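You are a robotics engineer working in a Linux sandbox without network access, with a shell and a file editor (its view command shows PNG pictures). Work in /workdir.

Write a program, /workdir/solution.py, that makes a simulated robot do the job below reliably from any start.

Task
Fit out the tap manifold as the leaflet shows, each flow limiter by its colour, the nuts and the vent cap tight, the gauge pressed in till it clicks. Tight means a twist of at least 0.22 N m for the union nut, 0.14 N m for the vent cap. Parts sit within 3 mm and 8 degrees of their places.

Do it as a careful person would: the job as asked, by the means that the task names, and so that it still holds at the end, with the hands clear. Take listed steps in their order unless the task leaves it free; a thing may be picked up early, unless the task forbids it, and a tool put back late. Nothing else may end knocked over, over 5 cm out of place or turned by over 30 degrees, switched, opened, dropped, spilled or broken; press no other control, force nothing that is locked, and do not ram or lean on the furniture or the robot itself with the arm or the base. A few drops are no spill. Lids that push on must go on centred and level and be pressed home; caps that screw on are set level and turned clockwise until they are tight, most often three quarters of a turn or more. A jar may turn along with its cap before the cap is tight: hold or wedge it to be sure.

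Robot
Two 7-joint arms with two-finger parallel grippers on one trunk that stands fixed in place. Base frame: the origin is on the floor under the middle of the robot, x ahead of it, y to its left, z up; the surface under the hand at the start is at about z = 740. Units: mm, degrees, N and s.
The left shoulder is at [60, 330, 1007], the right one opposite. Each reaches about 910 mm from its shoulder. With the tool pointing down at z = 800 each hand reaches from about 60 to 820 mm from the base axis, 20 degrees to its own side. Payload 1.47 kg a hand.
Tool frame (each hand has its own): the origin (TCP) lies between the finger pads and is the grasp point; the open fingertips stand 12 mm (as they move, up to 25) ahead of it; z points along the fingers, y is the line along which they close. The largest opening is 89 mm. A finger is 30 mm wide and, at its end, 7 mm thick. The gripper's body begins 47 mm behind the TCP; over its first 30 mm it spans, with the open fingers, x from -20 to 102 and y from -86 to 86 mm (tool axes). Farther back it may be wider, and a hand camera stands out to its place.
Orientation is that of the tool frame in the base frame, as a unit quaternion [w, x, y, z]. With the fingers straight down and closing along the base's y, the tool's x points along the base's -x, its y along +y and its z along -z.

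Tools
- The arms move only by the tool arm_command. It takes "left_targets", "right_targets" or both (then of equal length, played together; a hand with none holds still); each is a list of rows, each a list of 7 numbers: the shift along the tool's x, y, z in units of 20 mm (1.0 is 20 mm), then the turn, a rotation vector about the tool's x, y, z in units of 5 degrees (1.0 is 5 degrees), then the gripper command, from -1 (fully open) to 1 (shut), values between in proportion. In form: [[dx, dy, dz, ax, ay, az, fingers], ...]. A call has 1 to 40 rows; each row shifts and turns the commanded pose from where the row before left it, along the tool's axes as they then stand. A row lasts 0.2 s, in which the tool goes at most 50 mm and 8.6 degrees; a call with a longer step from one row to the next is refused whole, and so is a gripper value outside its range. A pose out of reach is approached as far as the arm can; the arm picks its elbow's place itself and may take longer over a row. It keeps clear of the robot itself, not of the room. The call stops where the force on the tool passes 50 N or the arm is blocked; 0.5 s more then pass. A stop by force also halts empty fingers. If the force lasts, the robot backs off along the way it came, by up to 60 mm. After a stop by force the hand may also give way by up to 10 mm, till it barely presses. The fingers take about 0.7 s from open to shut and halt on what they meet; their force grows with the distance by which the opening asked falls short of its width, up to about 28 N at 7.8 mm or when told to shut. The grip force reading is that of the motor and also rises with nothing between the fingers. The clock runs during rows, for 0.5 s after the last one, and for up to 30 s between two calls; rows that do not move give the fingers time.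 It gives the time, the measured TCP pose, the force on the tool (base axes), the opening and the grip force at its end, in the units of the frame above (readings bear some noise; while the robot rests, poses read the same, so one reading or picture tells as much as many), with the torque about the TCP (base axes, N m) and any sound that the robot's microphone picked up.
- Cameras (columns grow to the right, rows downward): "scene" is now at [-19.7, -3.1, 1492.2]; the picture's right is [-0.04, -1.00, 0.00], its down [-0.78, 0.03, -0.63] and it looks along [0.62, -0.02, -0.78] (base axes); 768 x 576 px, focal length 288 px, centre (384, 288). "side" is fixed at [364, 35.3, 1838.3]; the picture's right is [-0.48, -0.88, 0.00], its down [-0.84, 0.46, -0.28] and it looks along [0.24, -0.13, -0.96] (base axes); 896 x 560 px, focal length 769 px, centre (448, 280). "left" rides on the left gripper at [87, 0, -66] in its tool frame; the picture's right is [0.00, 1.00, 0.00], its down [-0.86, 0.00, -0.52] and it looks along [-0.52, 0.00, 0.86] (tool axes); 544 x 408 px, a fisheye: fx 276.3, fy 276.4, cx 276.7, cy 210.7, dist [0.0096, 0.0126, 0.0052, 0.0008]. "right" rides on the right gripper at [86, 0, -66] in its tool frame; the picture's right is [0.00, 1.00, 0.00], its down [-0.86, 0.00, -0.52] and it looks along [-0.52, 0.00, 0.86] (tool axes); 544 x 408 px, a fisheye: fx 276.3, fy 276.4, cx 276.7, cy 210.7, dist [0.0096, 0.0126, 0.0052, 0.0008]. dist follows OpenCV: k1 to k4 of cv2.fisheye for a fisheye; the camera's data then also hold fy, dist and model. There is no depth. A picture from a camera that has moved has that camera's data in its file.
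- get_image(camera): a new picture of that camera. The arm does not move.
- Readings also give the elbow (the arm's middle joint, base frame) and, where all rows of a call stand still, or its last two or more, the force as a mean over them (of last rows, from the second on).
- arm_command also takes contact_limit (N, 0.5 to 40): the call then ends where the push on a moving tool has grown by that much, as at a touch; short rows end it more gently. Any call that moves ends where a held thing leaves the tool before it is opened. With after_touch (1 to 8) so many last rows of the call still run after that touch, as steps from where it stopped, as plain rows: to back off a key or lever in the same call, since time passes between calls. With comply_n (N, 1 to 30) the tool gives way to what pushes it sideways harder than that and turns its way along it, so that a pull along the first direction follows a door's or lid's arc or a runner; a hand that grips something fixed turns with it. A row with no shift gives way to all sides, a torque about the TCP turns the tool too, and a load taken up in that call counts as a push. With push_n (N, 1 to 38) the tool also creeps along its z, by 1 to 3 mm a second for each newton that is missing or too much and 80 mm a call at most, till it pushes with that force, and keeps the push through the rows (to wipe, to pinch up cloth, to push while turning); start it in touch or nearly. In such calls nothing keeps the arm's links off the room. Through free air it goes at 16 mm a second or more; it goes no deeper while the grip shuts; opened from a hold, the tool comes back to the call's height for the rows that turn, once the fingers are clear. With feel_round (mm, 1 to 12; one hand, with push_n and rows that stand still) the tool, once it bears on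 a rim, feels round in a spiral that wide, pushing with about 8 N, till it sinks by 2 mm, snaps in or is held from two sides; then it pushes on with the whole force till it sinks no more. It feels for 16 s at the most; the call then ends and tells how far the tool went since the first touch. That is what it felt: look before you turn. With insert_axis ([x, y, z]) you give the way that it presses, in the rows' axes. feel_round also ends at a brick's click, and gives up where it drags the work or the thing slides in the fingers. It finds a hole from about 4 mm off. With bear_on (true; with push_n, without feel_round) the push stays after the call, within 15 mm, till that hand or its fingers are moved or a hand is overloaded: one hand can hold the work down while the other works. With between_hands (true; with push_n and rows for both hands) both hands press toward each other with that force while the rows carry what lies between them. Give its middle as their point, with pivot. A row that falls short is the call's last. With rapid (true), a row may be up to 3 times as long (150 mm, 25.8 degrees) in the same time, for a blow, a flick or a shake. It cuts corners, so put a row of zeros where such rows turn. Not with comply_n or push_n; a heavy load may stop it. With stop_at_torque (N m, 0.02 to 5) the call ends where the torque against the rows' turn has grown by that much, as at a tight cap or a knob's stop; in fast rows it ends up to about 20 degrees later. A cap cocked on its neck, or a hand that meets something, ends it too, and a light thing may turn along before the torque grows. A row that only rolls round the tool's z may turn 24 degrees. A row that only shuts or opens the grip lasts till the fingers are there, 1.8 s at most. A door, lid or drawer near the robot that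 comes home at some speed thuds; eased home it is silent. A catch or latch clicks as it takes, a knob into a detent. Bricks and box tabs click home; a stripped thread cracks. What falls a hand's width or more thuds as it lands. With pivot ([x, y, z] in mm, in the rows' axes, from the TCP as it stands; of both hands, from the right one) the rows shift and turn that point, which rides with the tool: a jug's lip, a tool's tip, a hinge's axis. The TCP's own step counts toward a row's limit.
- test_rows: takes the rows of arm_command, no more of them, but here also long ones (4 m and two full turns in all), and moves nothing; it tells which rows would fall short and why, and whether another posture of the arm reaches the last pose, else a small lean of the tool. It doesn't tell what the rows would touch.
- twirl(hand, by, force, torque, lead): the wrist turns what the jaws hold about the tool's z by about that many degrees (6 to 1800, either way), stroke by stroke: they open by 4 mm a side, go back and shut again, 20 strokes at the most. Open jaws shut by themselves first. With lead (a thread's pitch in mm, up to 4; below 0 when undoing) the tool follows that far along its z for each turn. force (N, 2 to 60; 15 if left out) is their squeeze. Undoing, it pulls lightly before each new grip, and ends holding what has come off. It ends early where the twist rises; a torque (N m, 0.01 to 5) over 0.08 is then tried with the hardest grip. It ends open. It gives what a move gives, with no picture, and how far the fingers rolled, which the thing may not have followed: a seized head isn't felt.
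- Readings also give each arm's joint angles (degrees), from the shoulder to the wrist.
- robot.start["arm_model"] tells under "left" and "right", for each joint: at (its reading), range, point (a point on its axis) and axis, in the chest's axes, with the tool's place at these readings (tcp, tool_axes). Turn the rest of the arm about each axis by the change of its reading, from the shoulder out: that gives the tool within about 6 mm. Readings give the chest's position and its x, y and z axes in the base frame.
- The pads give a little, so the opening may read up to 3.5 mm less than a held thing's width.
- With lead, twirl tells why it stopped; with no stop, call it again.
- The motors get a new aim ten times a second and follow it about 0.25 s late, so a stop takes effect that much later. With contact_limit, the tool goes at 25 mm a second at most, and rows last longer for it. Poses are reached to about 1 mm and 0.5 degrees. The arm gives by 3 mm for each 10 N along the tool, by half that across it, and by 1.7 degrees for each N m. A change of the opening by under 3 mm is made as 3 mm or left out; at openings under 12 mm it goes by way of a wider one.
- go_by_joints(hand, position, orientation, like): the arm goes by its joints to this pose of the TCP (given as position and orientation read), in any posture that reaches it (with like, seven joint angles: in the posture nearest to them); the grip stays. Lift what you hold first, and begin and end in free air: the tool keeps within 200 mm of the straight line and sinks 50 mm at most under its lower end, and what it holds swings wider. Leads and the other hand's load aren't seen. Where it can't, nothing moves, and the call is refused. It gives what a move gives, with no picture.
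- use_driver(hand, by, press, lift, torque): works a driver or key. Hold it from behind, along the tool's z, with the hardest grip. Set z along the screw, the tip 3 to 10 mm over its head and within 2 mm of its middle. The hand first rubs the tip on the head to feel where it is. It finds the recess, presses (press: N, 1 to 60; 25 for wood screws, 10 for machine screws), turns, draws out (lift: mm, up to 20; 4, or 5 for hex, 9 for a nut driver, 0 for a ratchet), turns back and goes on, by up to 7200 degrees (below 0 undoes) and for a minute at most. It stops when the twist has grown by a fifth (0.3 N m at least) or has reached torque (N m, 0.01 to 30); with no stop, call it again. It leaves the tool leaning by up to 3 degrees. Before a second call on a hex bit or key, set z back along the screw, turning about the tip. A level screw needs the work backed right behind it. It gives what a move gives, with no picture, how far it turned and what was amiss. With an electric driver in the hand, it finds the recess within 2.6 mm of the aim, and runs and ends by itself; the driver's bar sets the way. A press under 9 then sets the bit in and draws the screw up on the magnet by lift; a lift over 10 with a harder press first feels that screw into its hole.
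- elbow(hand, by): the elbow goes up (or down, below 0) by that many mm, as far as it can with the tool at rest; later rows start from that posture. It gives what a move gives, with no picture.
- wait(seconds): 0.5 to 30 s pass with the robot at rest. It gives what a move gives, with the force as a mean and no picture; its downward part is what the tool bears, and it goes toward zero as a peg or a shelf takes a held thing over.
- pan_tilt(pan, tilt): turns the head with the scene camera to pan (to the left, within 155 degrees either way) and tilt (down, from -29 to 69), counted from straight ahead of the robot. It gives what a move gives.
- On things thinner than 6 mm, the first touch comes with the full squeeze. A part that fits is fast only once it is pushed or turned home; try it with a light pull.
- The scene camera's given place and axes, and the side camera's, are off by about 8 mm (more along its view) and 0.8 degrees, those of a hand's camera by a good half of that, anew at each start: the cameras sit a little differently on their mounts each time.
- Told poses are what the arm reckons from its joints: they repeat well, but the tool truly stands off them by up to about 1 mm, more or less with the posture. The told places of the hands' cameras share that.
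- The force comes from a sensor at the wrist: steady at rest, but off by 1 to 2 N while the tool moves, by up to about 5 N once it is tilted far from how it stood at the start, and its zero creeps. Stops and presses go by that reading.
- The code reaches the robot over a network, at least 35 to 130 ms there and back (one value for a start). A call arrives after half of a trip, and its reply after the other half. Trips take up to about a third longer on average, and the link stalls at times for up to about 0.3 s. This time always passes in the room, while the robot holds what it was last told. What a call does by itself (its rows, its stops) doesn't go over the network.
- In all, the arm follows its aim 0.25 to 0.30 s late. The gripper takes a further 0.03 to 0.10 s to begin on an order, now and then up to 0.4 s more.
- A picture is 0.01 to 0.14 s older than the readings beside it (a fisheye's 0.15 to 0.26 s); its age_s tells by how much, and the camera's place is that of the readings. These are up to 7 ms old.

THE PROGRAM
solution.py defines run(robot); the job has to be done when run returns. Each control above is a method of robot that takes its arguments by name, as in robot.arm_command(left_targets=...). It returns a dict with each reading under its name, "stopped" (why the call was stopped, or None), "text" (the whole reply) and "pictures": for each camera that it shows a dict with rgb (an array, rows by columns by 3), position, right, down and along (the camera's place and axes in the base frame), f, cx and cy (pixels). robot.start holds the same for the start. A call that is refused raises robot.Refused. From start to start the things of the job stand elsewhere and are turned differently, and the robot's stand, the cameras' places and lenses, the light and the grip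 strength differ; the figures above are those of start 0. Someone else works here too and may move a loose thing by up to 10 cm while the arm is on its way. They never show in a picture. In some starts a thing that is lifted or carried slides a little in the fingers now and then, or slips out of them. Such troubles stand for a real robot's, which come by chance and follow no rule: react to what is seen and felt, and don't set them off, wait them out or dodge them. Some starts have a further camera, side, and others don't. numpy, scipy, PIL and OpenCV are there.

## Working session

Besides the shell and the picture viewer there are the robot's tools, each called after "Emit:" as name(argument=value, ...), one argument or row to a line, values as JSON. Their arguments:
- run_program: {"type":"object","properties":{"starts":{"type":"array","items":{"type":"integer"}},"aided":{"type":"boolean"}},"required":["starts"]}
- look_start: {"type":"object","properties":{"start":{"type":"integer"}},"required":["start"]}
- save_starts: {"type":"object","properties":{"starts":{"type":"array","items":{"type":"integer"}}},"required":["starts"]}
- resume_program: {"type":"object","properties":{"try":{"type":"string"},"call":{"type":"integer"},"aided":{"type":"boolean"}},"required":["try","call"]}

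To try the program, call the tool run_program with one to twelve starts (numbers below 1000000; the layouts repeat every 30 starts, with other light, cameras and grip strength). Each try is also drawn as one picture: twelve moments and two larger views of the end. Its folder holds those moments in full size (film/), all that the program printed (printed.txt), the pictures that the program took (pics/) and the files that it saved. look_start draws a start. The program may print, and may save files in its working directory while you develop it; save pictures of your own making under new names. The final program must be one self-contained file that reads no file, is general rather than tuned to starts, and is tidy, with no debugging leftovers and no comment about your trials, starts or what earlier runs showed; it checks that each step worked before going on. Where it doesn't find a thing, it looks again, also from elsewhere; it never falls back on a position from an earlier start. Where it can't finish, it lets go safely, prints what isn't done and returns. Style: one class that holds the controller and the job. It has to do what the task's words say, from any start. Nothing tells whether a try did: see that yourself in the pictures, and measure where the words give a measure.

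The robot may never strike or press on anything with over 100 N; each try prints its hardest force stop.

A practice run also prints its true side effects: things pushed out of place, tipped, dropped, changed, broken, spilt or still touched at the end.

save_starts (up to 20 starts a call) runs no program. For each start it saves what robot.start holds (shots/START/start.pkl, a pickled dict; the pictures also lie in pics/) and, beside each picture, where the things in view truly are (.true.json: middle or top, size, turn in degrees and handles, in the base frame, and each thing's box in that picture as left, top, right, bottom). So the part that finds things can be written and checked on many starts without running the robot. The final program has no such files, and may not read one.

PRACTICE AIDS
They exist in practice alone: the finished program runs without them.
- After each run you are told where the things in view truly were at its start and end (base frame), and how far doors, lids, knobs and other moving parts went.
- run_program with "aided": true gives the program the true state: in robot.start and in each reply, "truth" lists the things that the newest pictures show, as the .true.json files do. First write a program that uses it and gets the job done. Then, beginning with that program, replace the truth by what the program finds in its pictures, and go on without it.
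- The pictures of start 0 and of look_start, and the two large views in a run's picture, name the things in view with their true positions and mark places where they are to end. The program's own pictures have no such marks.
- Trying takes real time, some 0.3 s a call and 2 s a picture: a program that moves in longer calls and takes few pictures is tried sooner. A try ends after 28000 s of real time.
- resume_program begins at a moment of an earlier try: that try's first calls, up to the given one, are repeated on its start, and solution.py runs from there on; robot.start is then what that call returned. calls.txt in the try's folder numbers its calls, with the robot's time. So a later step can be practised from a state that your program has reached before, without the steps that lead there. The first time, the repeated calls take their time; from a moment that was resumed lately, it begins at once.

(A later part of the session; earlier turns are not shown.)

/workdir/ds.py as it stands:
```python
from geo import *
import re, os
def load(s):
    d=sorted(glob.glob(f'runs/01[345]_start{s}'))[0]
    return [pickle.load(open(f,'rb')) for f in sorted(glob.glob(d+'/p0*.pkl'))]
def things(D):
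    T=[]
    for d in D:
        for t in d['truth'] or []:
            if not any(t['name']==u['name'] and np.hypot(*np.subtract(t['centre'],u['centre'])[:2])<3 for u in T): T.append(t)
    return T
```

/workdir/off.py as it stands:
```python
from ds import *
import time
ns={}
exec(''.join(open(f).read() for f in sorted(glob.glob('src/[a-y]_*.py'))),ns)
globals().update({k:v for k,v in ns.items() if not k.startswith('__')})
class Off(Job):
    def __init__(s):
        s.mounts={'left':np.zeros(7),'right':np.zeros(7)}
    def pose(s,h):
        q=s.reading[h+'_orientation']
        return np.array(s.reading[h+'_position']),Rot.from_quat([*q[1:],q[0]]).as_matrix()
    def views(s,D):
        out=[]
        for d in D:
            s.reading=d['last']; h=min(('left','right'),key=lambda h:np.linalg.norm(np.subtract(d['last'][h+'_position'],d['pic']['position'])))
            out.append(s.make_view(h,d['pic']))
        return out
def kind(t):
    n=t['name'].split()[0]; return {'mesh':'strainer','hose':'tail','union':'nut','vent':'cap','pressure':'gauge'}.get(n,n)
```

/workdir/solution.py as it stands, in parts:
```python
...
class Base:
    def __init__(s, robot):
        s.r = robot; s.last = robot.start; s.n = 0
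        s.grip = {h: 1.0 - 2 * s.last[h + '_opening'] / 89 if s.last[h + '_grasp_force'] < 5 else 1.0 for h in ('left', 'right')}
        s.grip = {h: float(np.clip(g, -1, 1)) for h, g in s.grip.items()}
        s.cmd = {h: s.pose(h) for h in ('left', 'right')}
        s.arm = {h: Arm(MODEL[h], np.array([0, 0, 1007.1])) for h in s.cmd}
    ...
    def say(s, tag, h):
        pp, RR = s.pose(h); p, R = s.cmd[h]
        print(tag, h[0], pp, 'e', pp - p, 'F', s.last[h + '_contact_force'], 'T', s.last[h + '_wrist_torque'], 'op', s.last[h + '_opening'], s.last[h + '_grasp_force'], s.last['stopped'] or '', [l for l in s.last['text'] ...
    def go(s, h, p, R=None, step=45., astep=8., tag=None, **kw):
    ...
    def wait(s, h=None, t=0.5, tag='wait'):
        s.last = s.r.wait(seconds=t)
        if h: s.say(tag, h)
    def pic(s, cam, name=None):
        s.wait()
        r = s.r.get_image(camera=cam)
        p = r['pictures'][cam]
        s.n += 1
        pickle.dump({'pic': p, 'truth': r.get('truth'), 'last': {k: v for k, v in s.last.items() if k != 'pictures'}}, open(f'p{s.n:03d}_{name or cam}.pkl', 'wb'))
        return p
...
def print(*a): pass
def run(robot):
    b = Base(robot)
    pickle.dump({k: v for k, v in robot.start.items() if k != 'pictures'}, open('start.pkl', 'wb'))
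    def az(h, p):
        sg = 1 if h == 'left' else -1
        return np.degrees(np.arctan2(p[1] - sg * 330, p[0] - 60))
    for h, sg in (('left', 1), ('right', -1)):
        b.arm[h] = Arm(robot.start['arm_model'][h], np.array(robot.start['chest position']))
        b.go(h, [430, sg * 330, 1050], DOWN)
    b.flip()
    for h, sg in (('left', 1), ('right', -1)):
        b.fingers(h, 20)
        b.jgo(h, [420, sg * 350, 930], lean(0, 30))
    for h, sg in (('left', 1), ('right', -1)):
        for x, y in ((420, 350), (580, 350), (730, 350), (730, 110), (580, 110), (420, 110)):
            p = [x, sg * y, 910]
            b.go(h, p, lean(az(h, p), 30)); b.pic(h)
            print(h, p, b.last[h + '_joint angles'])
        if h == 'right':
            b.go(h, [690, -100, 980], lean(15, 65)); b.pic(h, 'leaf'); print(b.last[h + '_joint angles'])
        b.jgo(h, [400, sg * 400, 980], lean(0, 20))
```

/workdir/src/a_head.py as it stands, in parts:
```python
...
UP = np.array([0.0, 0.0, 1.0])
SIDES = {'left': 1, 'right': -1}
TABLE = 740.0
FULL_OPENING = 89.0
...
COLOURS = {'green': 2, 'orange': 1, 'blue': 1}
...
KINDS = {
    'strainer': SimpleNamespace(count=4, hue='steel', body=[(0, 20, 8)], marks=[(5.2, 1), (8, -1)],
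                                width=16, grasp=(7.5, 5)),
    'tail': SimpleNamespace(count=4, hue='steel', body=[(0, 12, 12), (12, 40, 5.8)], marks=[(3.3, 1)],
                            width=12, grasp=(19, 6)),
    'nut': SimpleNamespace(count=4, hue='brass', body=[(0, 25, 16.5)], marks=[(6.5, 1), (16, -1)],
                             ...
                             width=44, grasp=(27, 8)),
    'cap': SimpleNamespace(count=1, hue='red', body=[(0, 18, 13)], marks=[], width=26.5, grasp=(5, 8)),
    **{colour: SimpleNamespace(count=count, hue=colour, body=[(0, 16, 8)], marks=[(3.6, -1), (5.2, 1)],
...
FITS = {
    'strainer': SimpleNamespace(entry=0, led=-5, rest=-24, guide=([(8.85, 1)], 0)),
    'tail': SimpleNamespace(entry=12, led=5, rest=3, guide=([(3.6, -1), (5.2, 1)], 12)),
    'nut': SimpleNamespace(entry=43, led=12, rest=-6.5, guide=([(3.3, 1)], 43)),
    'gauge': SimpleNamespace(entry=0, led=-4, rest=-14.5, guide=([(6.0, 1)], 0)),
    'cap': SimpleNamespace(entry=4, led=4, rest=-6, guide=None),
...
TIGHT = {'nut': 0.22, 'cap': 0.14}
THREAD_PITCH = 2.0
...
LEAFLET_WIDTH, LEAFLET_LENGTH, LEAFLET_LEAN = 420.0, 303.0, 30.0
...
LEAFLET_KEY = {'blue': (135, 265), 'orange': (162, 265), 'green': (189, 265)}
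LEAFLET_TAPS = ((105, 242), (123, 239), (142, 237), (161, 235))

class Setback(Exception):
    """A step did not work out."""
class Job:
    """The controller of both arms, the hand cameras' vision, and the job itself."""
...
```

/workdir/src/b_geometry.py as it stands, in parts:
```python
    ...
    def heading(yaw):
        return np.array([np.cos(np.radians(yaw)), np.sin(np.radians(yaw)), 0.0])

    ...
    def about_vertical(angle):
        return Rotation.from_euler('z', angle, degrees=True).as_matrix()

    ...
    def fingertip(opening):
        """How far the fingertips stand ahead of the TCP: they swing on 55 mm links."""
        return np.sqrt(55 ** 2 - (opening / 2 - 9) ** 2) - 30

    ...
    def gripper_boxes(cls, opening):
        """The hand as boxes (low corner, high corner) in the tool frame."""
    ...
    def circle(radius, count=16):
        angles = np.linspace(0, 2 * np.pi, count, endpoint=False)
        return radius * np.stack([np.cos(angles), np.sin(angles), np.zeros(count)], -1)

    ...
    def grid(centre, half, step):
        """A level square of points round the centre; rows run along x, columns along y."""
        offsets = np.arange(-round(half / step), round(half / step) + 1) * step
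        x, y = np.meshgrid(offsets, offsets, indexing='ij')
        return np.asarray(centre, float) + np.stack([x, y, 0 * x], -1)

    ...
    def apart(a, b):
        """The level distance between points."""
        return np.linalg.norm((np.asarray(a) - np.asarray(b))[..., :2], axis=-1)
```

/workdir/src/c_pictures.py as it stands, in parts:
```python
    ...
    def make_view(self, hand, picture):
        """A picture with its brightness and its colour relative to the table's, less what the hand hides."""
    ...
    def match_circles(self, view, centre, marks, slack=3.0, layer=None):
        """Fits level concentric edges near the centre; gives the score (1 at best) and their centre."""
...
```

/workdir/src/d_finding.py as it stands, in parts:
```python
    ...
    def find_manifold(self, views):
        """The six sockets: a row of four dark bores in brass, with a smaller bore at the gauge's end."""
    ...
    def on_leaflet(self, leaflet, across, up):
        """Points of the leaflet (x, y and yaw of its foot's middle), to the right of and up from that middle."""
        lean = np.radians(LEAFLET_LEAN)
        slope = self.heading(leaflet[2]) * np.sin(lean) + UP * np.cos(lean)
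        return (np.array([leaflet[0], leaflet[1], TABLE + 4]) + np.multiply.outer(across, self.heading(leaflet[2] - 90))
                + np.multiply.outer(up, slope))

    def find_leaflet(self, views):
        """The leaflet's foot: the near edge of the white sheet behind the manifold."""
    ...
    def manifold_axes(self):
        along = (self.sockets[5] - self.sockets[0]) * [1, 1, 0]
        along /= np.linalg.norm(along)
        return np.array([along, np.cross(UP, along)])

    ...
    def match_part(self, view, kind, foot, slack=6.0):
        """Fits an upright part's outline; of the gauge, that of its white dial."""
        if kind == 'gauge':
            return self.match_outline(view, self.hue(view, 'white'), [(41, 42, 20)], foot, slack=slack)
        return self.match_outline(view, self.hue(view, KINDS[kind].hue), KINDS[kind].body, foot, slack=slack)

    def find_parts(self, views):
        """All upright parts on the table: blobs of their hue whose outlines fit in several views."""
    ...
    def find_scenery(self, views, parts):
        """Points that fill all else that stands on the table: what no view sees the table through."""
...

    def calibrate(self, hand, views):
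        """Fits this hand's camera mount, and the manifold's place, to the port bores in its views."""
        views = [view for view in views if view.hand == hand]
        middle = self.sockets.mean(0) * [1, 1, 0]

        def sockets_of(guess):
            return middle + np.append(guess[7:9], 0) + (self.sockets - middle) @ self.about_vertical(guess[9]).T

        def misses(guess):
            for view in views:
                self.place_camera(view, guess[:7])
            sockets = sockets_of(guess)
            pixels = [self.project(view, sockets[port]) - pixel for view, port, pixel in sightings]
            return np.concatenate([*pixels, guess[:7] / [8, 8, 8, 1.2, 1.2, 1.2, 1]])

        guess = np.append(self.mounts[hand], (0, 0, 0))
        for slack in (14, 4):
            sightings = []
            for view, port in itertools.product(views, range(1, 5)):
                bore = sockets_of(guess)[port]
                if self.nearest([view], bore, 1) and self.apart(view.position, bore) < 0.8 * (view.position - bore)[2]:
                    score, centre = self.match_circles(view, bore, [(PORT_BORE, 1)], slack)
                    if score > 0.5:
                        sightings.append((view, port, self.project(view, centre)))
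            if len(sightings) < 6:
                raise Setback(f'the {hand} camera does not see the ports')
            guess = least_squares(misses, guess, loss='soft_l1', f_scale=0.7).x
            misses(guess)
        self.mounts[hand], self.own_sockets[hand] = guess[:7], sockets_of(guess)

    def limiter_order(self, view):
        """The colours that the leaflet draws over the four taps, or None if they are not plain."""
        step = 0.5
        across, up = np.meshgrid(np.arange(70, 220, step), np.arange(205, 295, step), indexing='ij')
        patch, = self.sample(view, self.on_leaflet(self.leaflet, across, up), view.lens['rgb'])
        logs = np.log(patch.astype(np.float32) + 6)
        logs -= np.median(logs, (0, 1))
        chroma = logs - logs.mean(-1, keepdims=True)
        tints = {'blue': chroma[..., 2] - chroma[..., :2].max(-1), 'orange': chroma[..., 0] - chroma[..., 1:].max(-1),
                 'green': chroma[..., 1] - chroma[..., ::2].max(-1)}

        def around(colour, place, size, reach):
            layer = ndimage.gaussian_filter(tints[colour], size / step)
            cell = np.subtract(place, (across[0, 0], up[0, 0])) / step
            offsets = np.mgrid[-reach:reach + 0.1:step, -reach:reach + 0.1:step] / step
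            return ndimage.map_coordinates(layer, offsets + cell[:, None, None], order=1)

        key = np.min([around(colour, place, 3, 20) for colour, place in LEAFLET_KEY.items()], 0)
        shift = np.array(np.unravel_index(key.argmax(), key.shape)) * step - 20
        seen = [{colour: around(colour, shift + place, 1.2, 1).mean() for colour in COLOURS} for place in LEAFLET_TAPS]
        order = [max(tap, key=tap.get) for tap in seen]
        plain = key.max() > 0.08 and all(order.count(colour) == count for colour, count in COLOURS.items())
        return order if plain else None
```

View /workdir/tmp/a.png

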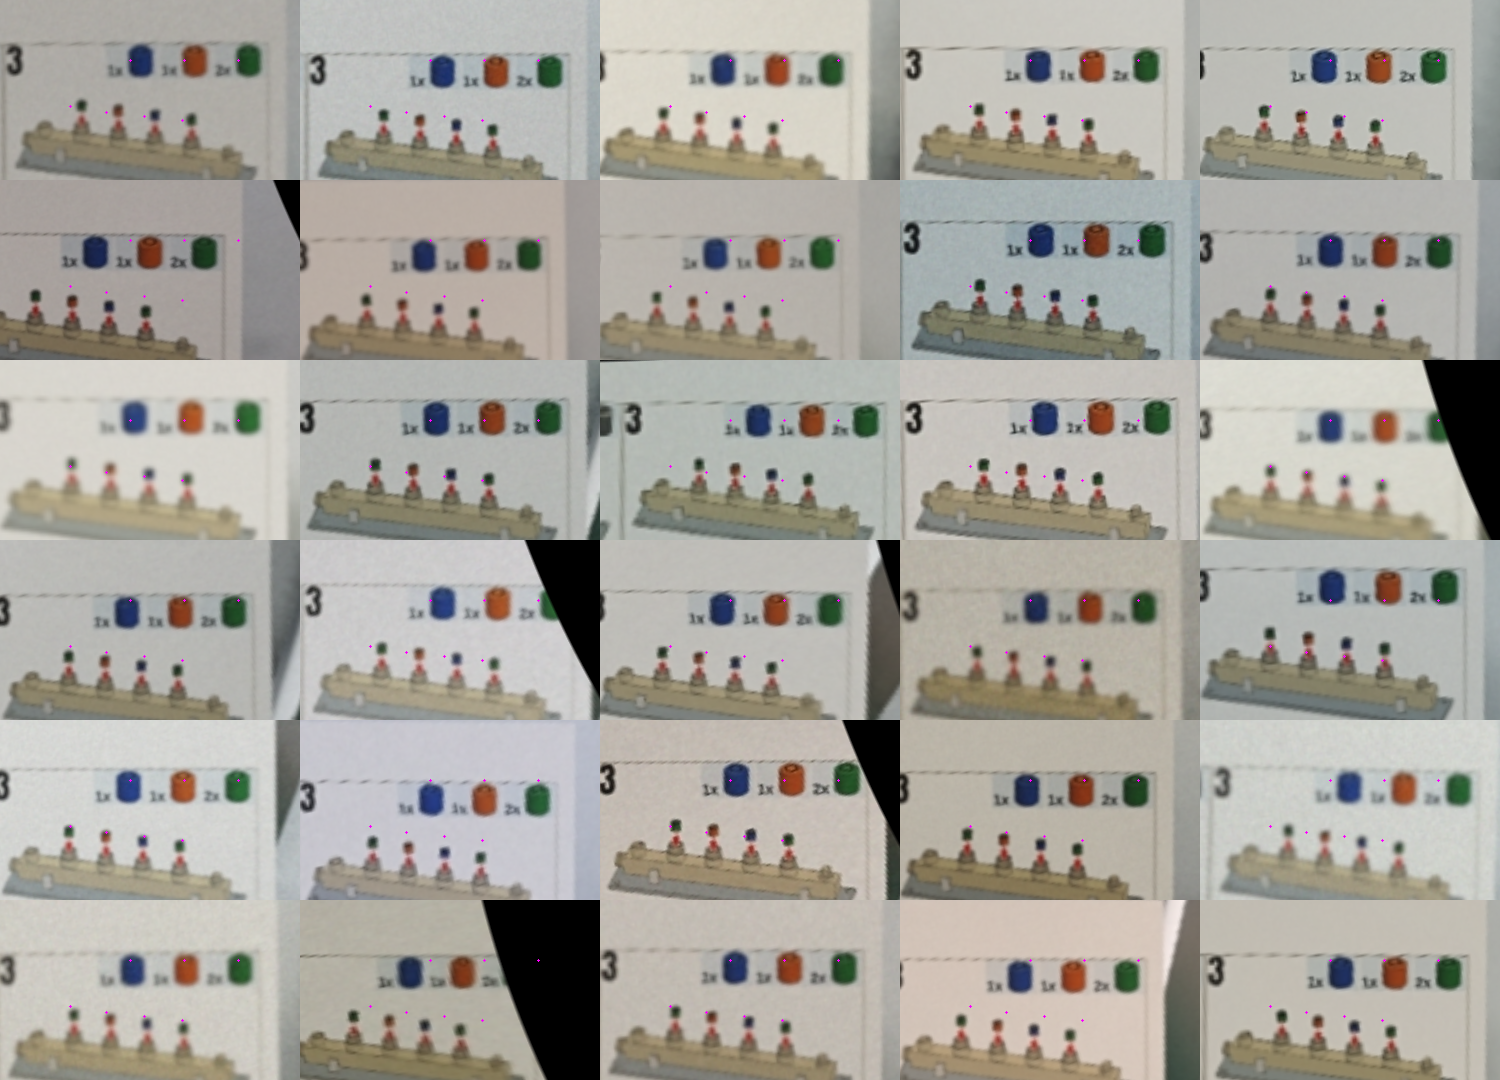

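```bash
cd /workdir; python - <<'EOF'
p='src/d_finding.py'; s=open(p).read()
s=s.replace('''    def limiter_order(self, view):
        """The colours that the leaflet draws over the four taps, or None if they are not plain."""''','''    def leaflet_tints(self, view):
        """How strongly the leaflet draws each colour over each tap; all zero where its key is not seen."""''')
s=s[:s.index("        seen = [{colour: around")]+'''        return (key.max() > 0.08) * np.array([[around(colour, shift + place, 1.2, 1).mean() for colour in COLOURS]
                                              for place in LEAFLET_TAPS])

'''
s=s.replace("np.arange(70, 220, step), np.arange(205, 295, step)","np.arange(70, 225, step), np.arange(205, 300, step)").replace("place, 3, 20)","place, 3, 25)").replace("* step - 20","* step - 25")
open(p,'w').write(s)
p='src/a_head.py'; s=open(p).read()
s=s.replace("((105, 242), (123, 239), (142, 237), (161, 235))","((105.5, 243), (123.5, 240.5), (142, 238), (160.5, 235.5))")
open(p,'w').write(s)
EOF
cat > src/e_arms.py <<'EOF'
    # ---------------------------------------------------------------- the arms

    def pose(self, hand):
        w, x, y, z = self.reading[hand + '_orientation']
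        return np.array(self.reading[hand + '_position'], float), Rotation.from_quat([x, y, z, w]).as_matrix()

    def force(self, hand):
        return np.array(self.reading[hand + '_contact_force'], float)

    def bearing(self, hand, point):
        """The direction from the hand's shoulder to the point."""
        shoulder = np.add(self.robot.start['arm_model'][hand]['point'][0], self.robot.start['chest position'])
        return np.degrees(np.arctan2(point[1] - shoulder[1], point[0] - shoulder[0]))

    def posture(self, hand, position, attitude):
        """Joint angles for this pose with the elbow up and little twist in the arm; None where out of reach."""
        model = self.robot.start['arm_model'][hand]
        position = position - np.array(self.robot.start['chest position'])
        anchors, axes = np.array(model['point']), np.array(model['axis'])
        joints = np.array([-SIDES[hand] * self.bearing(hand, position), 15, 0, 115, 0, 30, 0])
        twists = 5.0 * np.eye(7)[[2, 4]]
        for _ in range(40):
            turn, shift, points, directions = np.eye(3), np.zeros(3), [], []
            for anchor, axis, angle in zip(anchors, axes, np.radians(joints - model['at'])):
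                points.append(turn @ anchor + shift)
                directions.append(turn @ axis)
                step = cv2.Rodrigues(axis * angle)[0]
                turn, shift = turn @ step, shift + turn @ (anchor - step @ anchor)
            tcp = turn @ model['tcp'] + shift
            miss = np.append(position - tcp, 200 * cv2.Rodrigues(attitude @ model['tool_axes'] @ turn.T)[0])
            jacobian = np.vstack([np.cross(directions, tcp - points).T, 200 * np.transpose(directions), twists])
            change = np.degrees(np.linalg.solve(jacobian.T @ jacobian + 4 * np.eye(7),
                                                jacobian.T @ np.append(miss, -twists @ np.radians(joints))))
            joints += change / max(1, abs(change).max() / 20)
            if abs(change).max() < 0.3:
                break
        low, high = np.transpose(model['range'])
        easy = (joints > low + 8).all() and (joints < high - 8).all() and joints[3] > 48
        return joints if easy and np.linalg.norm(miss) < 2 else None

    def note(self, reading):
        self.reading = reading
        self.sounds += ' '.join(line for line in reading['text'].splitlines() if line.startswith('heard'))

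    def play(self, hand, steps, **options):
        """Plays steps (shift in mm, turn in degrees, in tool axes); tells whether they ran to their end."""
        self.parked.discard(hand)
        grip = 1 - 2 * self.opening[hand] / FULL_OPENING
        rows = [[*map(float, np.divide(shift, 20)), *map(float, np.divide(turn, 5)), float(grip)] for shift, turn in steps]
        for first in range(0, len(rows), 40):
            self.note(self.robot.arm_command(**{hand + '_targets': rows[first:first + 40]}, **options))
            if self.reading['stopped']:
                self.aim[hand] = self.pose(hand)
                return False
        return True

    def move(self, hand, position, attitude=None, step=45.0, **options):
        """Goes straight to a pose; tells whether the tool got there."""
        start, axes = self.aim[hand]
        attitude = axes if attitude is None else attitude
        turn = Rotation.from_matrix(axes.T @ attitude).as_rotvec(degrees=True)
        count = int(np.ceil(max(np.linalg.norm(position - start) / step, np.linalg.norm(turn) / 8, 1)))
        steps = [((position - start) / count @ axes @ cv2.Rodrigues(np.radians(turn) * row / count)[0], turn / count)
                 for row in range(count)]
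        if not self.play(hand, steps, **options):
            return False
        self.aim[hand] = np.array(position, float), attitude
        if np.linalg.norm(self.pose(hand)[0] - position) > 4 + 0.4 * np.linalg.norm(self.force(hand)):
            self.aim[hand] = self.pose(hand)
            return False
        return True

    def rise(self, hand, by, **options):
        return self.move(hand, self.aim[hand][0] + by * UP, **options)

    def swing(self, hand, centre, angle, rise=0.0, step=7.0, **options):
        """Turns the tool about the vertical through the centre; tells whether it ran to the end."""
        position, attitude = self.aim[hand]
        pivot = np.append(centre[:2], position[2])
        count = int(np.ceil(abs(angle) / step))
        vertical = UP @ attitude
        if not self.play(hand, [(vertical * rise / count, vertical * angle / count)] * count,
                         pivot=[float(value) for value in (pivot - position) @ attitude], **options):
            return False
        turn = self.about_vertical(angle)
        self.aim[hand] = pivot + turn @ (position - pivot) + rise * UP, turn @ attitude
        return True

    def fingers(self, hand, opening):
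        if opening != self.opening[hand]:
            self.opening[hand] = opening
            self.play(hand, [((0, 0, 0), (0, 0, 0))])

    def rest(self):
        self.note(self.robot.wait(seconds=0.5))

    def see(self, hand):
        self.rest()
        return self.make_view(hand, self.robot.get_image(camera=hand)['pictures'][hand])

    def parking(self, hand):
        position = np.array([400.0, 470.0 * SIDES[hand], TABLE + 260])
        return position, self.attitude(self.bearing(hand, position), 10)

    def twisted(self, hand, limit):
        """Whether the arm has strayed from its easy posture by more than the limit."""
        easy = self.posture(hand, *self.pose(hand))
        return easy is None or abs(easy - self.reading[hand + '_joint angles']).max() > limit

    def unwind(self, hand):
        """Goes by the joints to the parking place, in the easy posture."""
        position, attitude = self.parking(hand)
        x, y, z, w = map(float, Rotation.from_matrix(attitude).as_quat())
        self.note(self.robot.go_by_joints(hand=hand, position=position.tolist(), orientation=[w, x, y, z],
                                          like=self.posture(hand, position, attitude).tolist()))
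        self.aim[hand] = self.pose(hand)

    def park(self, hand):
        if hand not in self.parked:
            self.travel(hand, *self.parking(hand))
            if self.twisted(hand, 15):
                self.unwind(hand)
            self.parked.add(hand)

    def use(self, hand):
        """Clears the way for this hand, and brings its arm back to the easy posture if it has strayed."""
        for other in SIDES:
            if other != hand or (self.held is None and self.twisted(hand, 30)):
                self.park(other)

EOF
cat > src/f_planning.py <<'EOF'
    # ---------------------------------------------------------------- keeping clear

    def skin(self, body, foot, axes=np.eye(3)):
        """Points on the surface of a turned body."""
        rings = [self.circle(radius, int(radius * 1.3) + 4) + height * UP
                 for bottom, top, radius in body for height in np.linspace(bottom, top, int((top - bottom) / 7) + 2)]
        return foot + np.vstack(rings) @ axes.T

    def seat(self, kind, socket):
        """Where the foot of this kind comes to rest at the socket."""
        return self.sockets[socket] + FITS[kind].rest * UP

    def obstacles(self, but=None):
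        """Points on all that the hands must not meet; but names a part or a socket to leave out."""
        clouds = [self.scenery]
        if self.leaflet is not None:
            across, up = np.meshgrid(np.linspace(-0.5, 0.5, 43) * LEAFLET_WIDTH, np.linspace(0, LEAFLET_LENGTH, 31))
            clouds.append(self.on_leaflet(self.leaflet, across.ravel(), up.ravel()))
        if self.sockets is not None:
            middle = np.append(self.sockets.mean(0)[:2], TABLE)
            for half_length, half_width, heights in ((208, 46, [4]), (196, 17, [12, 22, 32, 43])):
                along, across, height = np.meshgrid(np.linspace(-half_length, half_length, 53),
                                                    np.linspace(-half_width, half_width, half_width // 4), heights)
                clouds.append(middle + np.stack([along, across, height], -1).reshape(-1, 3)
                              @ np.vstack([self.manifold_axes(), UP]))
            for socket, top in enumerate(self.sockets):
                if socket != but:
                    clouds.append(self.skin([(-24, 0, 12.5)], top))
                    clouds += [self.skin(KINDS[kind].body, self.seat(kind, socket)) for kind in self.fitted[socket]]
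        clouds += [self.skin(KINDS[part.kind].body, part.foot) for part in self.parts if part is not but]
        return np.vstack(clouds)

    def clearance(self, cloud, position, attitude, opening, laden=False):
        """The least distance from the hand, and from what it holds if laden, to the cloud; 30 at the most."""
        boxes = self.gripper_boxes(opening)
        if laden and self.held is not None:
            load = self.skin(KINDS[self.held.kind].body, self.held.foot, self.held.axes)
            boxes = np.vstack([boxes, [[load.min(0), load.max(0)]]])
        near = (cloud - position) @ attitude
        near = near[((near > boxes.min((0, 1)) - 30) & (near < boxes.max((0, 1)) + 30)).all(1)]
        beyond = abs(near[:, None] - boxes.mean(1)) - (boxes[:, 1] - boxes[:, 0]) / 2
        distances = np.linalg.norm(np.maximum(beyond, 0), axis=-1) + np.minimum(beyond.max(-1), 0)
        return distances.min(initial=30)

    def travel(self, hand, position, attitude):
        """Goes up, across at the lowest level that is clear, and down to the pose."""
        cloud, opening = self.obstacles(), self.reading[hand + '_opening']
        start, axes = self.aim[hand]
        turn = Rotation.from_matrix(axes.T @ attitude).as_rotvec()

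        def clear_at(level, corners):
            for begin, end, (low, high) in zip(corners, corners[1:], ((0, 1),) if len(corners) == 2 else ((0, 1), (1, 1))):
                count = int(max(self.apart(begin, end) / 20, np.linalg.norm(turn) / 0.15)) + 2
                for share in np.linspace(0, 1, count):
                    point = np.append((begin + share * (end - begin))[:2], level)
                    turned = axes @ cv2.Rodrigues(turn * (low + share * (high - low)))[0]
                    if self.clearance(cloud, point, turned, opening, laden=True) < 9:
                        return False
            return True

        lowest = max(start[2], position[2])
        detour = np.array([min(start[0], position[0], 600), (start[1] + position[1]) / 2, 0])
        routes = [(lowest + extra, corners) for corners in ([start, position], [start, detour, position])
                  for extra in np.arange(0, max(TABLE + 215 - lowest, 1), 12)]
        level, corners = next((route for route in routes if clear_at(*route)), routes[-1])
        arrived = level - start[2] < 1 or self.rise(hand, level - start[2]) or self.pose(hand)[0][2] > level - 10
        for corner in corners[1:]:
            arrived = arrived and self.move(hand, np.append(corner[:2], level), attitude)
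        if not (arrived and (level - position[2] < 1 or self.move(hand, position))):
            raise Setback(f'the {hand} hand did not get through')

    def grasp_pose(self, kind, foot, yaw, tilt):
        """The tool's pose that holds an upright part with its foot there."""
        height, ahead = KINDS[kind].grasp
        ahead = np.clip(2.5 / np.tan(np.radians(max(tilt, 1))), ahead, 13)
        attitude = self.attitude(yaw, tilt)
        corner = attitude @ [-15, 0, self.fingertip(KINDS[kind].width)]
        return foot + height * UP - ahead * self.heading(yaw) - corner, attitude

    def awkwardness(self, hand, cloud, position, attitude, opening):
        """What a pose costs for its twist of the arm and its lack of room; infinite where it cannot be used."""
        room = self.clearance(cloud, position, attitude, opening)
        joints = self.posture(hand, position, attitude) if room > -3 else None
        if joints is None or self.posture(hand, np.append(position[:2], TABLE + 160), attitude) is None:
            return np.inf
        return (max(0, 9 - room) / 3) ** 2 + (joints[4] / 45) ** 2 + (max(0, 65 - joints[3]) / 15) ** 2

    def best_yaw(self, hand, kind, foot, tilt, cloud):
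        """The cheapest way to hold the part there at this tilt, as (cost, yaw)."""
        best = (np.inf, None)
        for off in sorted(range(-84, 85, 12), key=abs):
            if (off / 50) ** 2 < best[0]:
                yaw = self.bearing(hand, foot) + off
                pose = self.grasp_pose(kind, foot, yaw, tilt)
                cost = (off / 50) ** 2 + self.awkwardness(hand, cloud, *pose, KINDS[kind].width + 12)
                best = min(best, (cost, yaw), key=lambda choice: choice[0])
        return best

    def plan_carry(self, part, goal, socket=None, hands=SIDES):
        """The hand, the tilt, and the yaws at both ends to carry a part's foot to the goal; None if there is none."""
        source, target = self.obstacles(but=part), self.obstacles(but=part if socket is None else socket)
        best = SimpleNamespace(cost=np.inf)
        for hand, tilt in itertools.product(hands, (15, 5, 25, 32, 39, 46)):
            cost = ((tilt - 15) / 15) ** 2
            if cost < best.cost:
                there, goal_yaw = self.best_yaw(hand, part.kind, goal, tilt, target)
                if cost + there < best.cost:
                    here, yaw = self.best_yaw(hand, part.kind, part.foot, tilt, source)
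                    if cost + there + here < best.cost:
                        best = SimpleNamespace(cost=cost + there + here, hand=hand, tilt=tilt, yaw=yaw, goal_yaw=goal_yaw)
        return best if best.cost < np.inf else None

    def free_spot(self, near):
        """A bare place on the table before the manifold, near the point and in easy reach of both hands."""
        spots = self.grid((490, 0, TABLE), 100, 20).reshape(-1, 3)
        cloud = self.obstacles()
        cloud = cloud[cloud[:, 0] < 700]
        room = np.array([self.apart(cloud, spot).min(initial=80) for spot in spots])
        return spots[np.argmax(room - 0.05 * self.apart(spots, near))]

    def camera_pose(self, hand, place, yaw, tilt):
        """The tool's pose that puts its camera at this place."""
        start = self.robot.start
        w, x, y, z = start[hand + '_orientation']
        offset = Rotation.from_quat([x, y, z, w]).inv().apply(
            np.subtract(start['pictures'][hand]['position'], start[hand + '_position']))
        attitude = self.attitude(yaw, tilt)
        return place - attitude @ offset, attitude

    def look_at(self, hand, point, yaw, tilt, height=135):
        """A close view of the point from as nearly above as the hand gets; None if it gets nowhere near."""
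        cloud, opening = self.obstacles(), self.reading[hand + '_opening']
        for ahead, extra in itertools.product((0, 25, -25, 50, -50), range(0, 151, 15)):
            back = (height + extra) * np.tan(np.radians(max(0, tilt - 27))) - ahead
            pose = self.camera_pose(hand, point + (height + extra) * UP - back * self.heading(yaw), yaw, tilt)
            if self.clearance(cloud, *pose, opening, laden=True) > 12 and self.posture(hand, *pose) is not None:
                self.travel(hand, *pose)
                return self.see(hand)
        return None

EOF
cat > src/g_survey.py <<'EOF'
    # ---------------------------------------------------------------- getting to know the place

    def overview(self):
        """Views of the whole work area from above, from other places each time."""
        shift = (0, -35, 20)[self.surveys % 3]
        self.surveys += 1
        views = []
        for hand, side in SIDES.items():
            self.use(hand)
            self.fingers(hand, 20)
            for lane, y in enumerate((400, 240, 80)):
                for x, tilt in ((400, 8), (560, 20), (725, 30))[::(-1) ** lane]:
                    position = np.array([x - abs(shift) * (x > 400), side * (y + shift), TABLE + 180])
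                    self.travel(hand, position, self.attitude(self.bearing(hand, position), tilt))
                    views.append(self.see(hand))
        return views

    def take_stock(self, views):
        """Notes the loose parts and whatever else stands about."""
        parts = self.find_parts(views)
        self.parts = []
        for kind, spec in KINDS.items():
            wanted = spec.count - sum(kind in fitted for fitted in self.fitted)
            self.parts += [part for part in parts if part.kind == kind][:wanted]
        self.scenery = self.find_scenery(views, self.parts)

    def get_bearings(self):
        """Finds the manifold and the leaflet, calibrates both hand cameras on the ports, and finds the parts."""
        views = []
        while self.leaflet is None:
            if self.surveys == 3:
                raise Setback('the manifold and its leaflet were not found')
            views += self.overview()
            self.sockets = self.find_manifold(views)
            self.leaflet = None if self.sockets is None else self.find_leaflet(views)
        for hand in ('right', 'left'):
            self.use(hand)
            ports = sorted(self.sockets[1:5], key=lambda port: -SIDES[hand] * port[1])
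            for port, off, tilt, height in ((0, -40, 15, 135), (1, 0, 32, 135), (0, 40, 15, 135),
                                            (0, 0, 5, 200), (2, 0, 28, 200)):
                view = self.look_at(hand, ports[port], self.bearing(hand, ports[port]) + off, tilt, height)
                views += [view] if view else []
            self.calibrate(hand, views)
        self.sockets = np.mean(list(self.own_sockets.values()), 0)
        leaflet = self.find_leaflet(views)
        self.leaflet = self.leaflet if leaflet is None else leaflet
        self.take_stock(views)

    def read_leaflet(self):
        """The limiters' colours for the four taps, from step 3 of the leaflet."""
        panel = self.on_leaflet(self.leaflet, 140, 250)
        orders = set(itertools.permutations([colour for colour, count in COLOURS.items() for _ in range(count)]))
        tints = np.zeros((4, len(COLOURS)))
        for distance, hand in itertools.product((210, 170), sorted(SIDES, key=lambda hand: -SIDES[hand] * panel[1])):
            yaw = self.bearing(hand, panel)
            pose = self.camera_pose(hand, panel + distance * (0.67 * UP - 0.74 * self.heading(yaw)), yaw, 58)
            if self.posture(hand, *pose) is not None and self.clearance(self.obstacles(), *pose, 20) > 25:
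                self.use(hand)
                self.travel(hand, *pose)
                tints += self.leaflet_tints(self.see(hand))
                self.park(hand)
            ranked = sorted((sum(tap[list(COLOURS).index(colour)] for tap, colour in zip(tints, order)), order)
                            for order in orders)
            if ranked[-1][0] - ranked[-2][0] > 0.15:
                break
        if not tints.any():
            raise Setback('the leaflet could not be read')
        return ranked[-1][1]

EOF
cat > src/h_handling.py <<'EOF'
    # ---------------------------------------------------------------- handling a part

    def match_top(self, view, kind, foot, slack):
        """Fits the circles on an upright part's top; gives the score and the foot."""
        spec = KINDS[kind]
        top = spec.body[-1][1] * UP
        score, centre = self.match_circles(view, foot + top, spec.marks, slack,
                                           self.hue(view, 'red') if kind == 'cap' else None)
        return score, centre - top

    def confirm(self, part, plan):
        """Looks closely at a part and notes where it stands; tells whether it is there."""
        for height in (135, 170):
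            view = self.look_at(plan.hand, part.foot + KINDS[part.kind].body[-1][1] * UP, plan.yaw, min(plan.tilt, 27), height)
            outline = view and self.match_part(view, part.kind, part.foot, slack=12)
            if outline and outline[0] > 0.35:
                score, foot = self.match_top(view, part.kind, outline[1], 3)
                if score > 0.35:
                    part.foot = foot
                    return True
        return False

    def holding(self):
        held = self.held
        return abs(self.reading[held.hand + '_opening'] - KINDS[held.kind].width) < 2.5

    def held_foot(self):
        position, attitude = self.pose(self.held.hand)
        return position + attitude @ self.held.foot

    def seen_in_hand(self, view):
        """The score of the held part's top in a view, and how far it seems off its place, in tool axes."""
        score, foot = self.match_top(view, self.held.kind, self.held_foot(), 5)
        return score, (foot - self.held_foot()) @ self.pose(self.held.hand)[1]

    def pick(self, part, plan):
        hand, spec = plan.hand, KINDS[part.kind]
        self.use(hand)
        self.fingers(hand, spec.width + 12)
        if not self.confirm(part, plan):
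            raise Setback(f'the {part.kind} is not where it was')
        position, attitude = self.grasp_pose(part.kind, part.foot, plan.yaw, plan.tilt)
        self.travel(hand, position + (spec.body[-1][1] - spec.grasp[0] + 12) * UP, attitude)
        if not self.move(hand, position, step=8, contact_limit=5):
            raise Setback(f'the fingers met something at the {part.kind}')
        self.fingers(hand, 0)
        view = self.see(hand)
        position, attitude = self.pose(hand)
        self.held = SimpleNamespace(hand=hand, kind=part.kind, foot=(part.foot - position) @ attitude * [1, 0, 1],
                                    axes=attitude.T, tilt=plan.tilt, yaw=plan.yaw)
        self.parts.remove(part)
        score, self.held.seen = self.seen_in_hand(view)
        if not self.holding() or np.linalg.norm(self.held.seen) > 2.5:
            self.release()
            raise Setback(f'the {part.kind} was not gripped well')

    def release(self):
        """Opens the fingers and lifts them clear of the part."""
        hand, spec = self.held.hand, KINDS[self.held.kind]
        self.held = None
        self.fingers(hand, spec.width + 10)
        self.rise(hand, spec.body[-1][1] - spec.grasp[0] + 10, step=15)

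    def carry_pose(self, foot, yaw):
        attitude = self.attitude(yaw, self.held.tilt)
        return foot - attitude @ self.held.foot, attitude

    def lead(self, foot, step=1.2, limit=3.0):
        """Leads the held part's foot gently to a place; tells whether it got there without bearing on anything."""
        hand = self.held.hand
        before = self.force(hand)
        arrived = self.move(hand, foot - self.aim[hand][1] @ self.held.foot, step=step, contact_limit=limit)
        return arrived and (self.force(hand) - before)[2] < 2

    def set_down(self, spot, yaw):
        """Stands the held part on the table."""
        kind = self.held.kind
        self.travel(self.held.hand, *self.carry_pose(spot + 15 * UP, yaw))
        self.lead(spot - 4 * UP, step=1.5)
        self.release()
        self.parts.append(SimpleNamespace(kind=kind, foot=spot, score=1.0))

    def relay(self, part):
        """Moves a part to where both hands reach it."""
        spot = self.free_spot(part.foot)
        plan = self.plan_carry(part, spot)
        if plan is None:
            raise Setback(f'the {part.kind} is out of reach')
        self.pick(part, plan)
        self.set_down(spot, plan.goal_yaw)

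    def aim_at(self, socket, yaw):
        """Looks at the socket past the held part; gives the point to lead the part to, at the socket's top."""
        hand, fit = self.held.hand, FITS[self.held.kind]
        top = self.own_sockets[hand][socket]
        marks, height = fit.guide or (None, 0)
        view = self.look_at(hand, top + height * UP, yaw, self.held.tilt)
        if view is None:
            raise Setback('the socket cannot be looked at')
        score, seen = self.seen_in_hand(view)
        if not self.holding() or np.linalg.norm(seen - self.held.seen) > 0.8:
            raise Setback(f'the {self.held.kind} has slid in the fingers')
        if marks is None:
            return top
        score, centre = self.match_circles(view, top + height * UP, marks, 3.5)
        if score < 0.35:
            raise Setback(f'the place for the {self.held.kind} does not look right')
        return centre - height * UP

    def enter(self, target, yaw):
        """Leads the held part into or onto its place, trying round the target where it bears on a rim."""
        hand, fit = self.held.hand, FITS[self.held.kind]
        self.travel(hand, *self.carry_pose(target + (fit.entry + 14) * UP, yaw))
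        for offset in np.vstack([np.zeros((2, 3)), self.circle(0.9, 6), self.circle(1.8, 8)]):
            self.move(hand, self.carry_pose(target + offset + (fit.entry + 3) * UP, yaw)[0], step=8)
            if not self.holding():
                break
            if self.lead(target + offset + fit.led * UP):
                return target + offset
        raise Setback(f'the {self.held.kind} did not go in')

EOF
cat > src/i_fastening.py <<'EOF'
    # ---------------------------------------------------------------- fastening

    def plan_strokes(self, kind, socket, hands):
        """The hand, tilt, first yaw and length of the strokes that screw a part on at the socket."""
        cloud, foot = self.obstacles(but=socket), self.seat(kind, socket)
        best = SimpleNamespace(cost=np.inf)
        for hand, tilt in itertools.product(hands, (5, 15, 25, 35)):
            yaws = self.bearing(hand, foot) + np.arange(72, -73, -18)
            costs = [self.awkwardness(hand, cloud, *self.grasp_pose(kind, foot, yaw, tilt), KINDS[kind].width + 10)
                     for yaw in yaws]
            for span in (6, 4, 2):
                for first in range(len(yaws) - span):
                    cost = max(costs[first:first + span + 1]) + 12 / span + tilt / 20 + abs(first + span / 2 - 4) / 4
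                    if cost < best.cost:
                        best = SimpleNamespace(cost=cost, hand=hand, tilt=tilt, yaw=yaws[first], stroke=18 * span)
        if best.cost == np.inf:
            raise Setback(f'no hand can turn the {kind}')
        return best

    def twist(self, hand, centre):
        """The torque on the tool about the vertical through the centre."""
        lever = (self.pose(hand)[0] - centre) / 1000
        return self.reading[hand + '_wrist_torque'][2] + np.cross(lever, self.force(hand))[2]

    def screw_on(self, socket, yaw):
        """Starts the held nut or cap on its thread and turns it till it is tight."""
        hand, kind = self.held.hand, self.held.kind
        foot = self.own_sockets[hand][socket] + (FITS[kind].rest + 3 * THREAD_PITCH) * UP
        self.lead(foot + 3 * UP, limit=4)
        self.lead(foot - 1.0 * UP, limit=6)
        self.swing(hand, foot, -30, rise=-0.3)
        self.release()
        plan = self.plan_strokes(kind, socket, SIDES)
        hand, foot = plan.hand, np.append(self.own_sockets[plan.hand][socket][:2], foot[2])
        self.use(hand)
        self.fingers(hand, KINDS[kind].width + 10)
        position, attitude = self.grasp_pose(kind, foot, plan.yaw, plan.tilt)
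        self.travel(hand, position + 50 * UP, attitude)
        self.move(hand, position, step=10, contact_limit=6)
        turned, need = 30, TIGHT[kind]
        while turned < 1800:
            sunk = min(turned, 1080) / 360 * THREAD_PITCH
            self.move(hand, position - sunk * UP, attitude)
            self.fingers(hand, 0)
            free = self.swing(hand, foot, -plan.stroke, rise=-0.4 - plan.stroke / 360 * THREAD_PITCH, step=6,
                              stop_at_torque=need)
            turned += plan.stroke
            twists = []
            if not free:
                for _ in range(12):
                    self.swing(hand, foot, -3)
                    twists.append(self.twist(hand, foot))
                    if twists[-1] > 1.8 * need:
                        break
            self.fingers(hand, KINDS[kind].width + 10)
            if twists and max(twists) - self.twist(hand, foot) > 1.4 * need:
                break
        self.rise(hand, 50, step=15)

    def press_home(self, target):
        """Presses the held gauge down till it clicks."""
        hand = self.held.hand
        before, self.sounds = self.force(hand), ''
        while 'snap' not in self.sounds and 'click' not in self.sounds:
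            if (self.force(hand) - before)[2] > 36 or self.held_foot()[2] < target[2] - 25:
                raise Setback('the gauge did not click')
            self.rise(hand, -1.5)
        self.release()

EOF
cat > src/j_job.py <<'EOF'
    # ---------------------------------------------------------------- the job

    def verify(self, hand, kind, socket, yaw, tilt):
        """Looks whether the part sits at its socket."""
        foot = self.own_sockets[hand][socket] + FITS[kind].rest * UP
        view = self.look_at(hand, foot + KINDS[kind].body[-1][1] * UP, yaw, min(tilt, 27))
        score, seen = self.match_top(view, kind, foot, 4)
        return score > 0.35 and self.apart(seen, foot) < 2.5

    def install(self, part, socket):
        kind = part.kind
        plan = self.plan_carry(part, self.sockets[socket] + FITS[kind].led * UP, socket)
        if plan is None or plan.cost > 12:
            return self.relay(part)
        self.pick(part, plan)
        target = self.enter(self.aim_at(socket, plan.goal_yaw), plan.goal_yaw)
        if kind in TIGHT:
            self.screw_on(socket, plan.goal_yaw)
        elif kind == 'gauge':
            self.press_home(target)
        else:
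            self.release()
        self.fitted[socket].append(kind)
        self.use(plan.hand)
        self.verify(plan.hand, kind, socket, plan.goal_yaw, plan.tilt)

    def next_pair(self, wanted):
        """A part and its socket: paired from left to right, the farthest part first."""
        pairs = []
        for kind in set(wanted.values()):
            sockets = sorted((socket for socket in wanted if wanted[socket] == kind), key=lambda i: self.sockets[i, 1])
            pairs += zip(sorted((part for part in self.parts if part.kind == kind), key=lambda part: part.foot[1]), sockets)
        if not pairs:
            raise Setback(f'no loose {" or ".join(set(wanted.values()))} was found')
        return max(pairs, key=lambda pair: pair[0].foot[0])

    def do_step(self, wanted):
        setbacks = 0
        while True:
            wanted = {socket: kind for socket, kind in wanted.items() if kind not in self.fitted[socket]}
            if not wanted:
                return
            try:
                self.install(*self.next_pair(wanted))
            except Setback as setback:
                print('Setback:', setback)
                setbacks += 1
                if setbacks > 3:
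                    raise
                if self.held is not None:
                    spot = self.free_spot(self.held_foot())
                    if self.holding():
                        self.set_down(spot, self.bearing(self.held.hand, spot))
                    self.held = None
                self.take_stock(self.overview())

    def run(self):
        try:
            for hand in SIDES:
                self.unwind(hand)
            self.parked = set(SIDES)
            self.get_bearings()
            taps = range(1, 5)
            for wanted in (dict.fromkeys(taps, 'strainer'), dict(zip(taps, self.read_leaflet())),
                           dict.fromkeys(taps, 'tail'), dict.fromkeys(taps, 'nut'), {0: 'gauge'}, {5: 'cap'}):
                self.do_step(wanted)
        except Setback as setback:
            print('Not done:', setback)
        for hand in SIDES:
            self.park(hand)


def run(robot):
    Job(robot).run()
EOF
sed -i "s/body=\[(0, 18, 13)\], marks=\[\]/body=[(0, 18, 13)], marks=[(13, -1)]/" src/a_head.py
cat > src/z_dev.py <<'EOF'


import pickle, functools, traceback
np.set_printoptions(suppress=True, precision=2, linewidth=250)
LOG = open('log.txt', 'w', buffering=1)
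class Count: calls = 0; pics = 0; depth = 0
def fmt(v):
    if isinstance(v, np.ndarray): return 'R' if v.shape == (3, 3) else str(v.round(1)).replace('\n', '') if v.size < 20 else 'A'
    if isinstance(v, (float, np.floating)): return '%.2f' % v
    if isinstance(v, SimpleNamespace): return 'v%d' % v.n if hasattr(v, 'lens') else '{' + ' '.join(k + '=' + fmt(x) for k, x in vars(v).items()) + '}'
    if isinstance(v, (list, tuple)): return '(' + ' '.join(map(fmt, v)) + ')' if len(v) < 8 else 'L%d' % len(v)
    return str(v)
def log(*a): LOG.write('#%d ' % Count.calls + '  ' * Count.depth + ' '.join(map(fmt, a)) + '\n')
def state(j, h):
    r = j.reading
    return 'e%s F%s T%s op%s %s%s' % ((j.pose(h)[0] - j.aim[h][0]).round(1), r[h + '_contact_force'], r[h + '_wrist_torque'], r[h + '_opening'], (r['stopped'] or '')[:90], [l for l in r['text'].splitlines() if l.startswith('heard')] or '')
def wrap(name, mode):
    f = getattr(Job, name)
    @functools.wraps(f)
    def g(self, *a, **k):
        if mode == 'in': log(name, *a); Count.depth += 1
        try: out = f(self, *a, **k)
        except Setback as e:
            if mode == 'in': log('SETBACK', name, e)
            raise
        finally:
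            if mode == 'in': Count.depth -= 1
        if mode == 'out': log(name, *a, '->', out)
        if mode == 'arm':
            h = a[0] if isinstance(a[0], str) else self.held.hand
            if name != 'move' or not out or np.linalg.norm(self.force(h)) > 2.5: log(name, *a, '->', out, self.pose(h)[0], state(self, h))
        return out
    setattr(Job, name, g)
for n in 'install pick relay set_down aim_at enter screw_on press_home release overview unwind read_leaflet erect rescue'.split():
    if hasattr(Job, n): wrap(n, 'in')
for n in 'plan_carry plan_strokes match_top seen_in_hand verify confirm find_manifold find_leaflet leaflet_tints free_spot'.split(): wrap(n, 'out')
for n in 'lead swing move fingers'.split(): wrap(n, 'arm')
_see = Job.see
def see(self, hand):
    v = _see(self, hand); v.n = Count.pics
    pickle.dump({'pic': v.lens, 'last': {k: x for k, x in self.reading.items() if k not in ('pictures', 'truth')}, 'hand': hand, 'mount': self.mounts[hand], 'truth': self.robot.truth, 'held': self.held}, open('v%03d.pkl' % v.n, 'wb'))
    Count.pics += 1
    return v
Job.see = see
_mc = Job.match_circles
def mc(self, view, centre, marks, *a, **k):
    out = _mc(self, view, centre, marks, *a, **k)
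    if self.held is not None and marks != KINDS[self.held.kind].marks: log('circles', view, centre, '->', out[0], out[1] - centre)
    return out
Job.match_circles = mc
_cal = Job.calibrate
def cal(self, hand, views):
    _cal(self, hand, views); log('calibrate', hand, str(self.mounts[hand]), self.own_sockets[hand][[0, 5]])
Job.calibrate = cal
_ts = Job.take_stock
def ts(self, views):
    _ts(self, views); log('stock', len(self.scenery), ' '.join('%s%s%.2f' % (p.kind[:3], p.foot[:2].round(1), p.score) for p in self.parts))
    pickle.dump({k: v for k, v in vars(self).items() if k not in ('robot', 'reading')}, open('state%04d.pkl' % Count.calls, 'wb'))
Job.take_stock = ts
class Proxy:
    def __init__(s, r): s.r = r; s.start = r.start; s.Refused = r.Refused; s.truth = None
    def __getattr__(s, n):
        f = getattr(s.r, n)
        def g(**k):
            Count.calls += 1; out = f(**k)
            if 'truth' in out: s.truth = out['truth']
            return out
        return g
def run(robot):
    pickle.dump(dict(robot.start), open('start.pkl', 'wb'))
    try: Job(Proxy(robot)).run()
    except Exception:
        log(traceback.format_exc()); raise
EOF
cat > mk.sh <<'EOF'
#!/bin/bash
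cd /workdir; if [ "$1" = final ]; then cat src/[a-y]_*.py > solution.py; else cat src/*.py > solution.py; fi; python -m py_compile solution.py; wc -l solution.py
EOF
chmod +x mk.sh; ./mk.sh
cat > t4.py <<'EOF'
from off import *
class R: start=start(0)
j=Job(R)
for h in SIDES:
    print(j.posture(h,*j.parking(h)))
    for D in (280,320,700,740,780,820,850,880):
        t=time.time()
        print(D,[ (lambda q: None if q is None else int(q[3]))(j.posture(h,np.array([60+D,330*SIDES[h],z]),j.attitude(0,t))) for z in (770,900) for t in (5,15,25,32,39,46)],round(time.time()-t,3))
EOF
python t4.py
```

```text
1123 solution.py
[-2.23522546e+01 -2.90188426e+01  5.98109586e-04  1.41435423e+02
 -1.31711761e-03  5.75891774e+01 -4.78411870e-03]
280 [171, None, None, None, None, None, 163, 171, None, None, None, None] 0.021
320 [163, 171, None, None, None, None, 156, 165, None, None, None, None] 0.014
700 [66, 82, 93, 99, 103, 106, 58, 78, 92, 99, 105, 110] 0.01
740 [None, 66, 80, 87, 92, 95, None, 61, 79, 87, 94, 99] 0.017
780 [None, None, 63, 72, 78, 82, None, None, 61, 73, 81, 87] 0.031
820 [None, None, None, 51, 61, 66, None, None, None, 52, 64, 72] 0.046
850 [None, None, None, None, None, 49, None, None, None, None, None, 57] 0.066
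880 [None, None, None, None, None, None, None, None, None, None, None, None] 0.089
[-2.24111366e+01 -2.89767175e+01 -1.13344062e-03  1.41396321e+02
  1.95712848e-03  5.75733013e+01 -7.59399136e-03]
280 [171, None, None, None, None, None, 163, 171, None, None, None, None] 0.02
320 [163, 171, None, None, None, None, 156, 165, None, None, None, None] 0.015
700 [66, 82, 93, 99, 103, 106, 58, 78, 92, 99, 105, 110] 0.009
740 [None, 66, 80, 87, 92, 95, None, 61, 78, 87, 94, 99] 0.02
780 [None, None, 63, 72, 78, 82, None, None, 61, 73, 81, 87] 0.029
820 [None, None, None, 51, 61, 66, None, None, None, 52, 64, 72] 0.043
850 [None, None, None, None, None, 49, None, None, None, None, None, 57] 0.059
880 [None, None, None, None, None, None, None, None, None, None, None, None] 0.086
```

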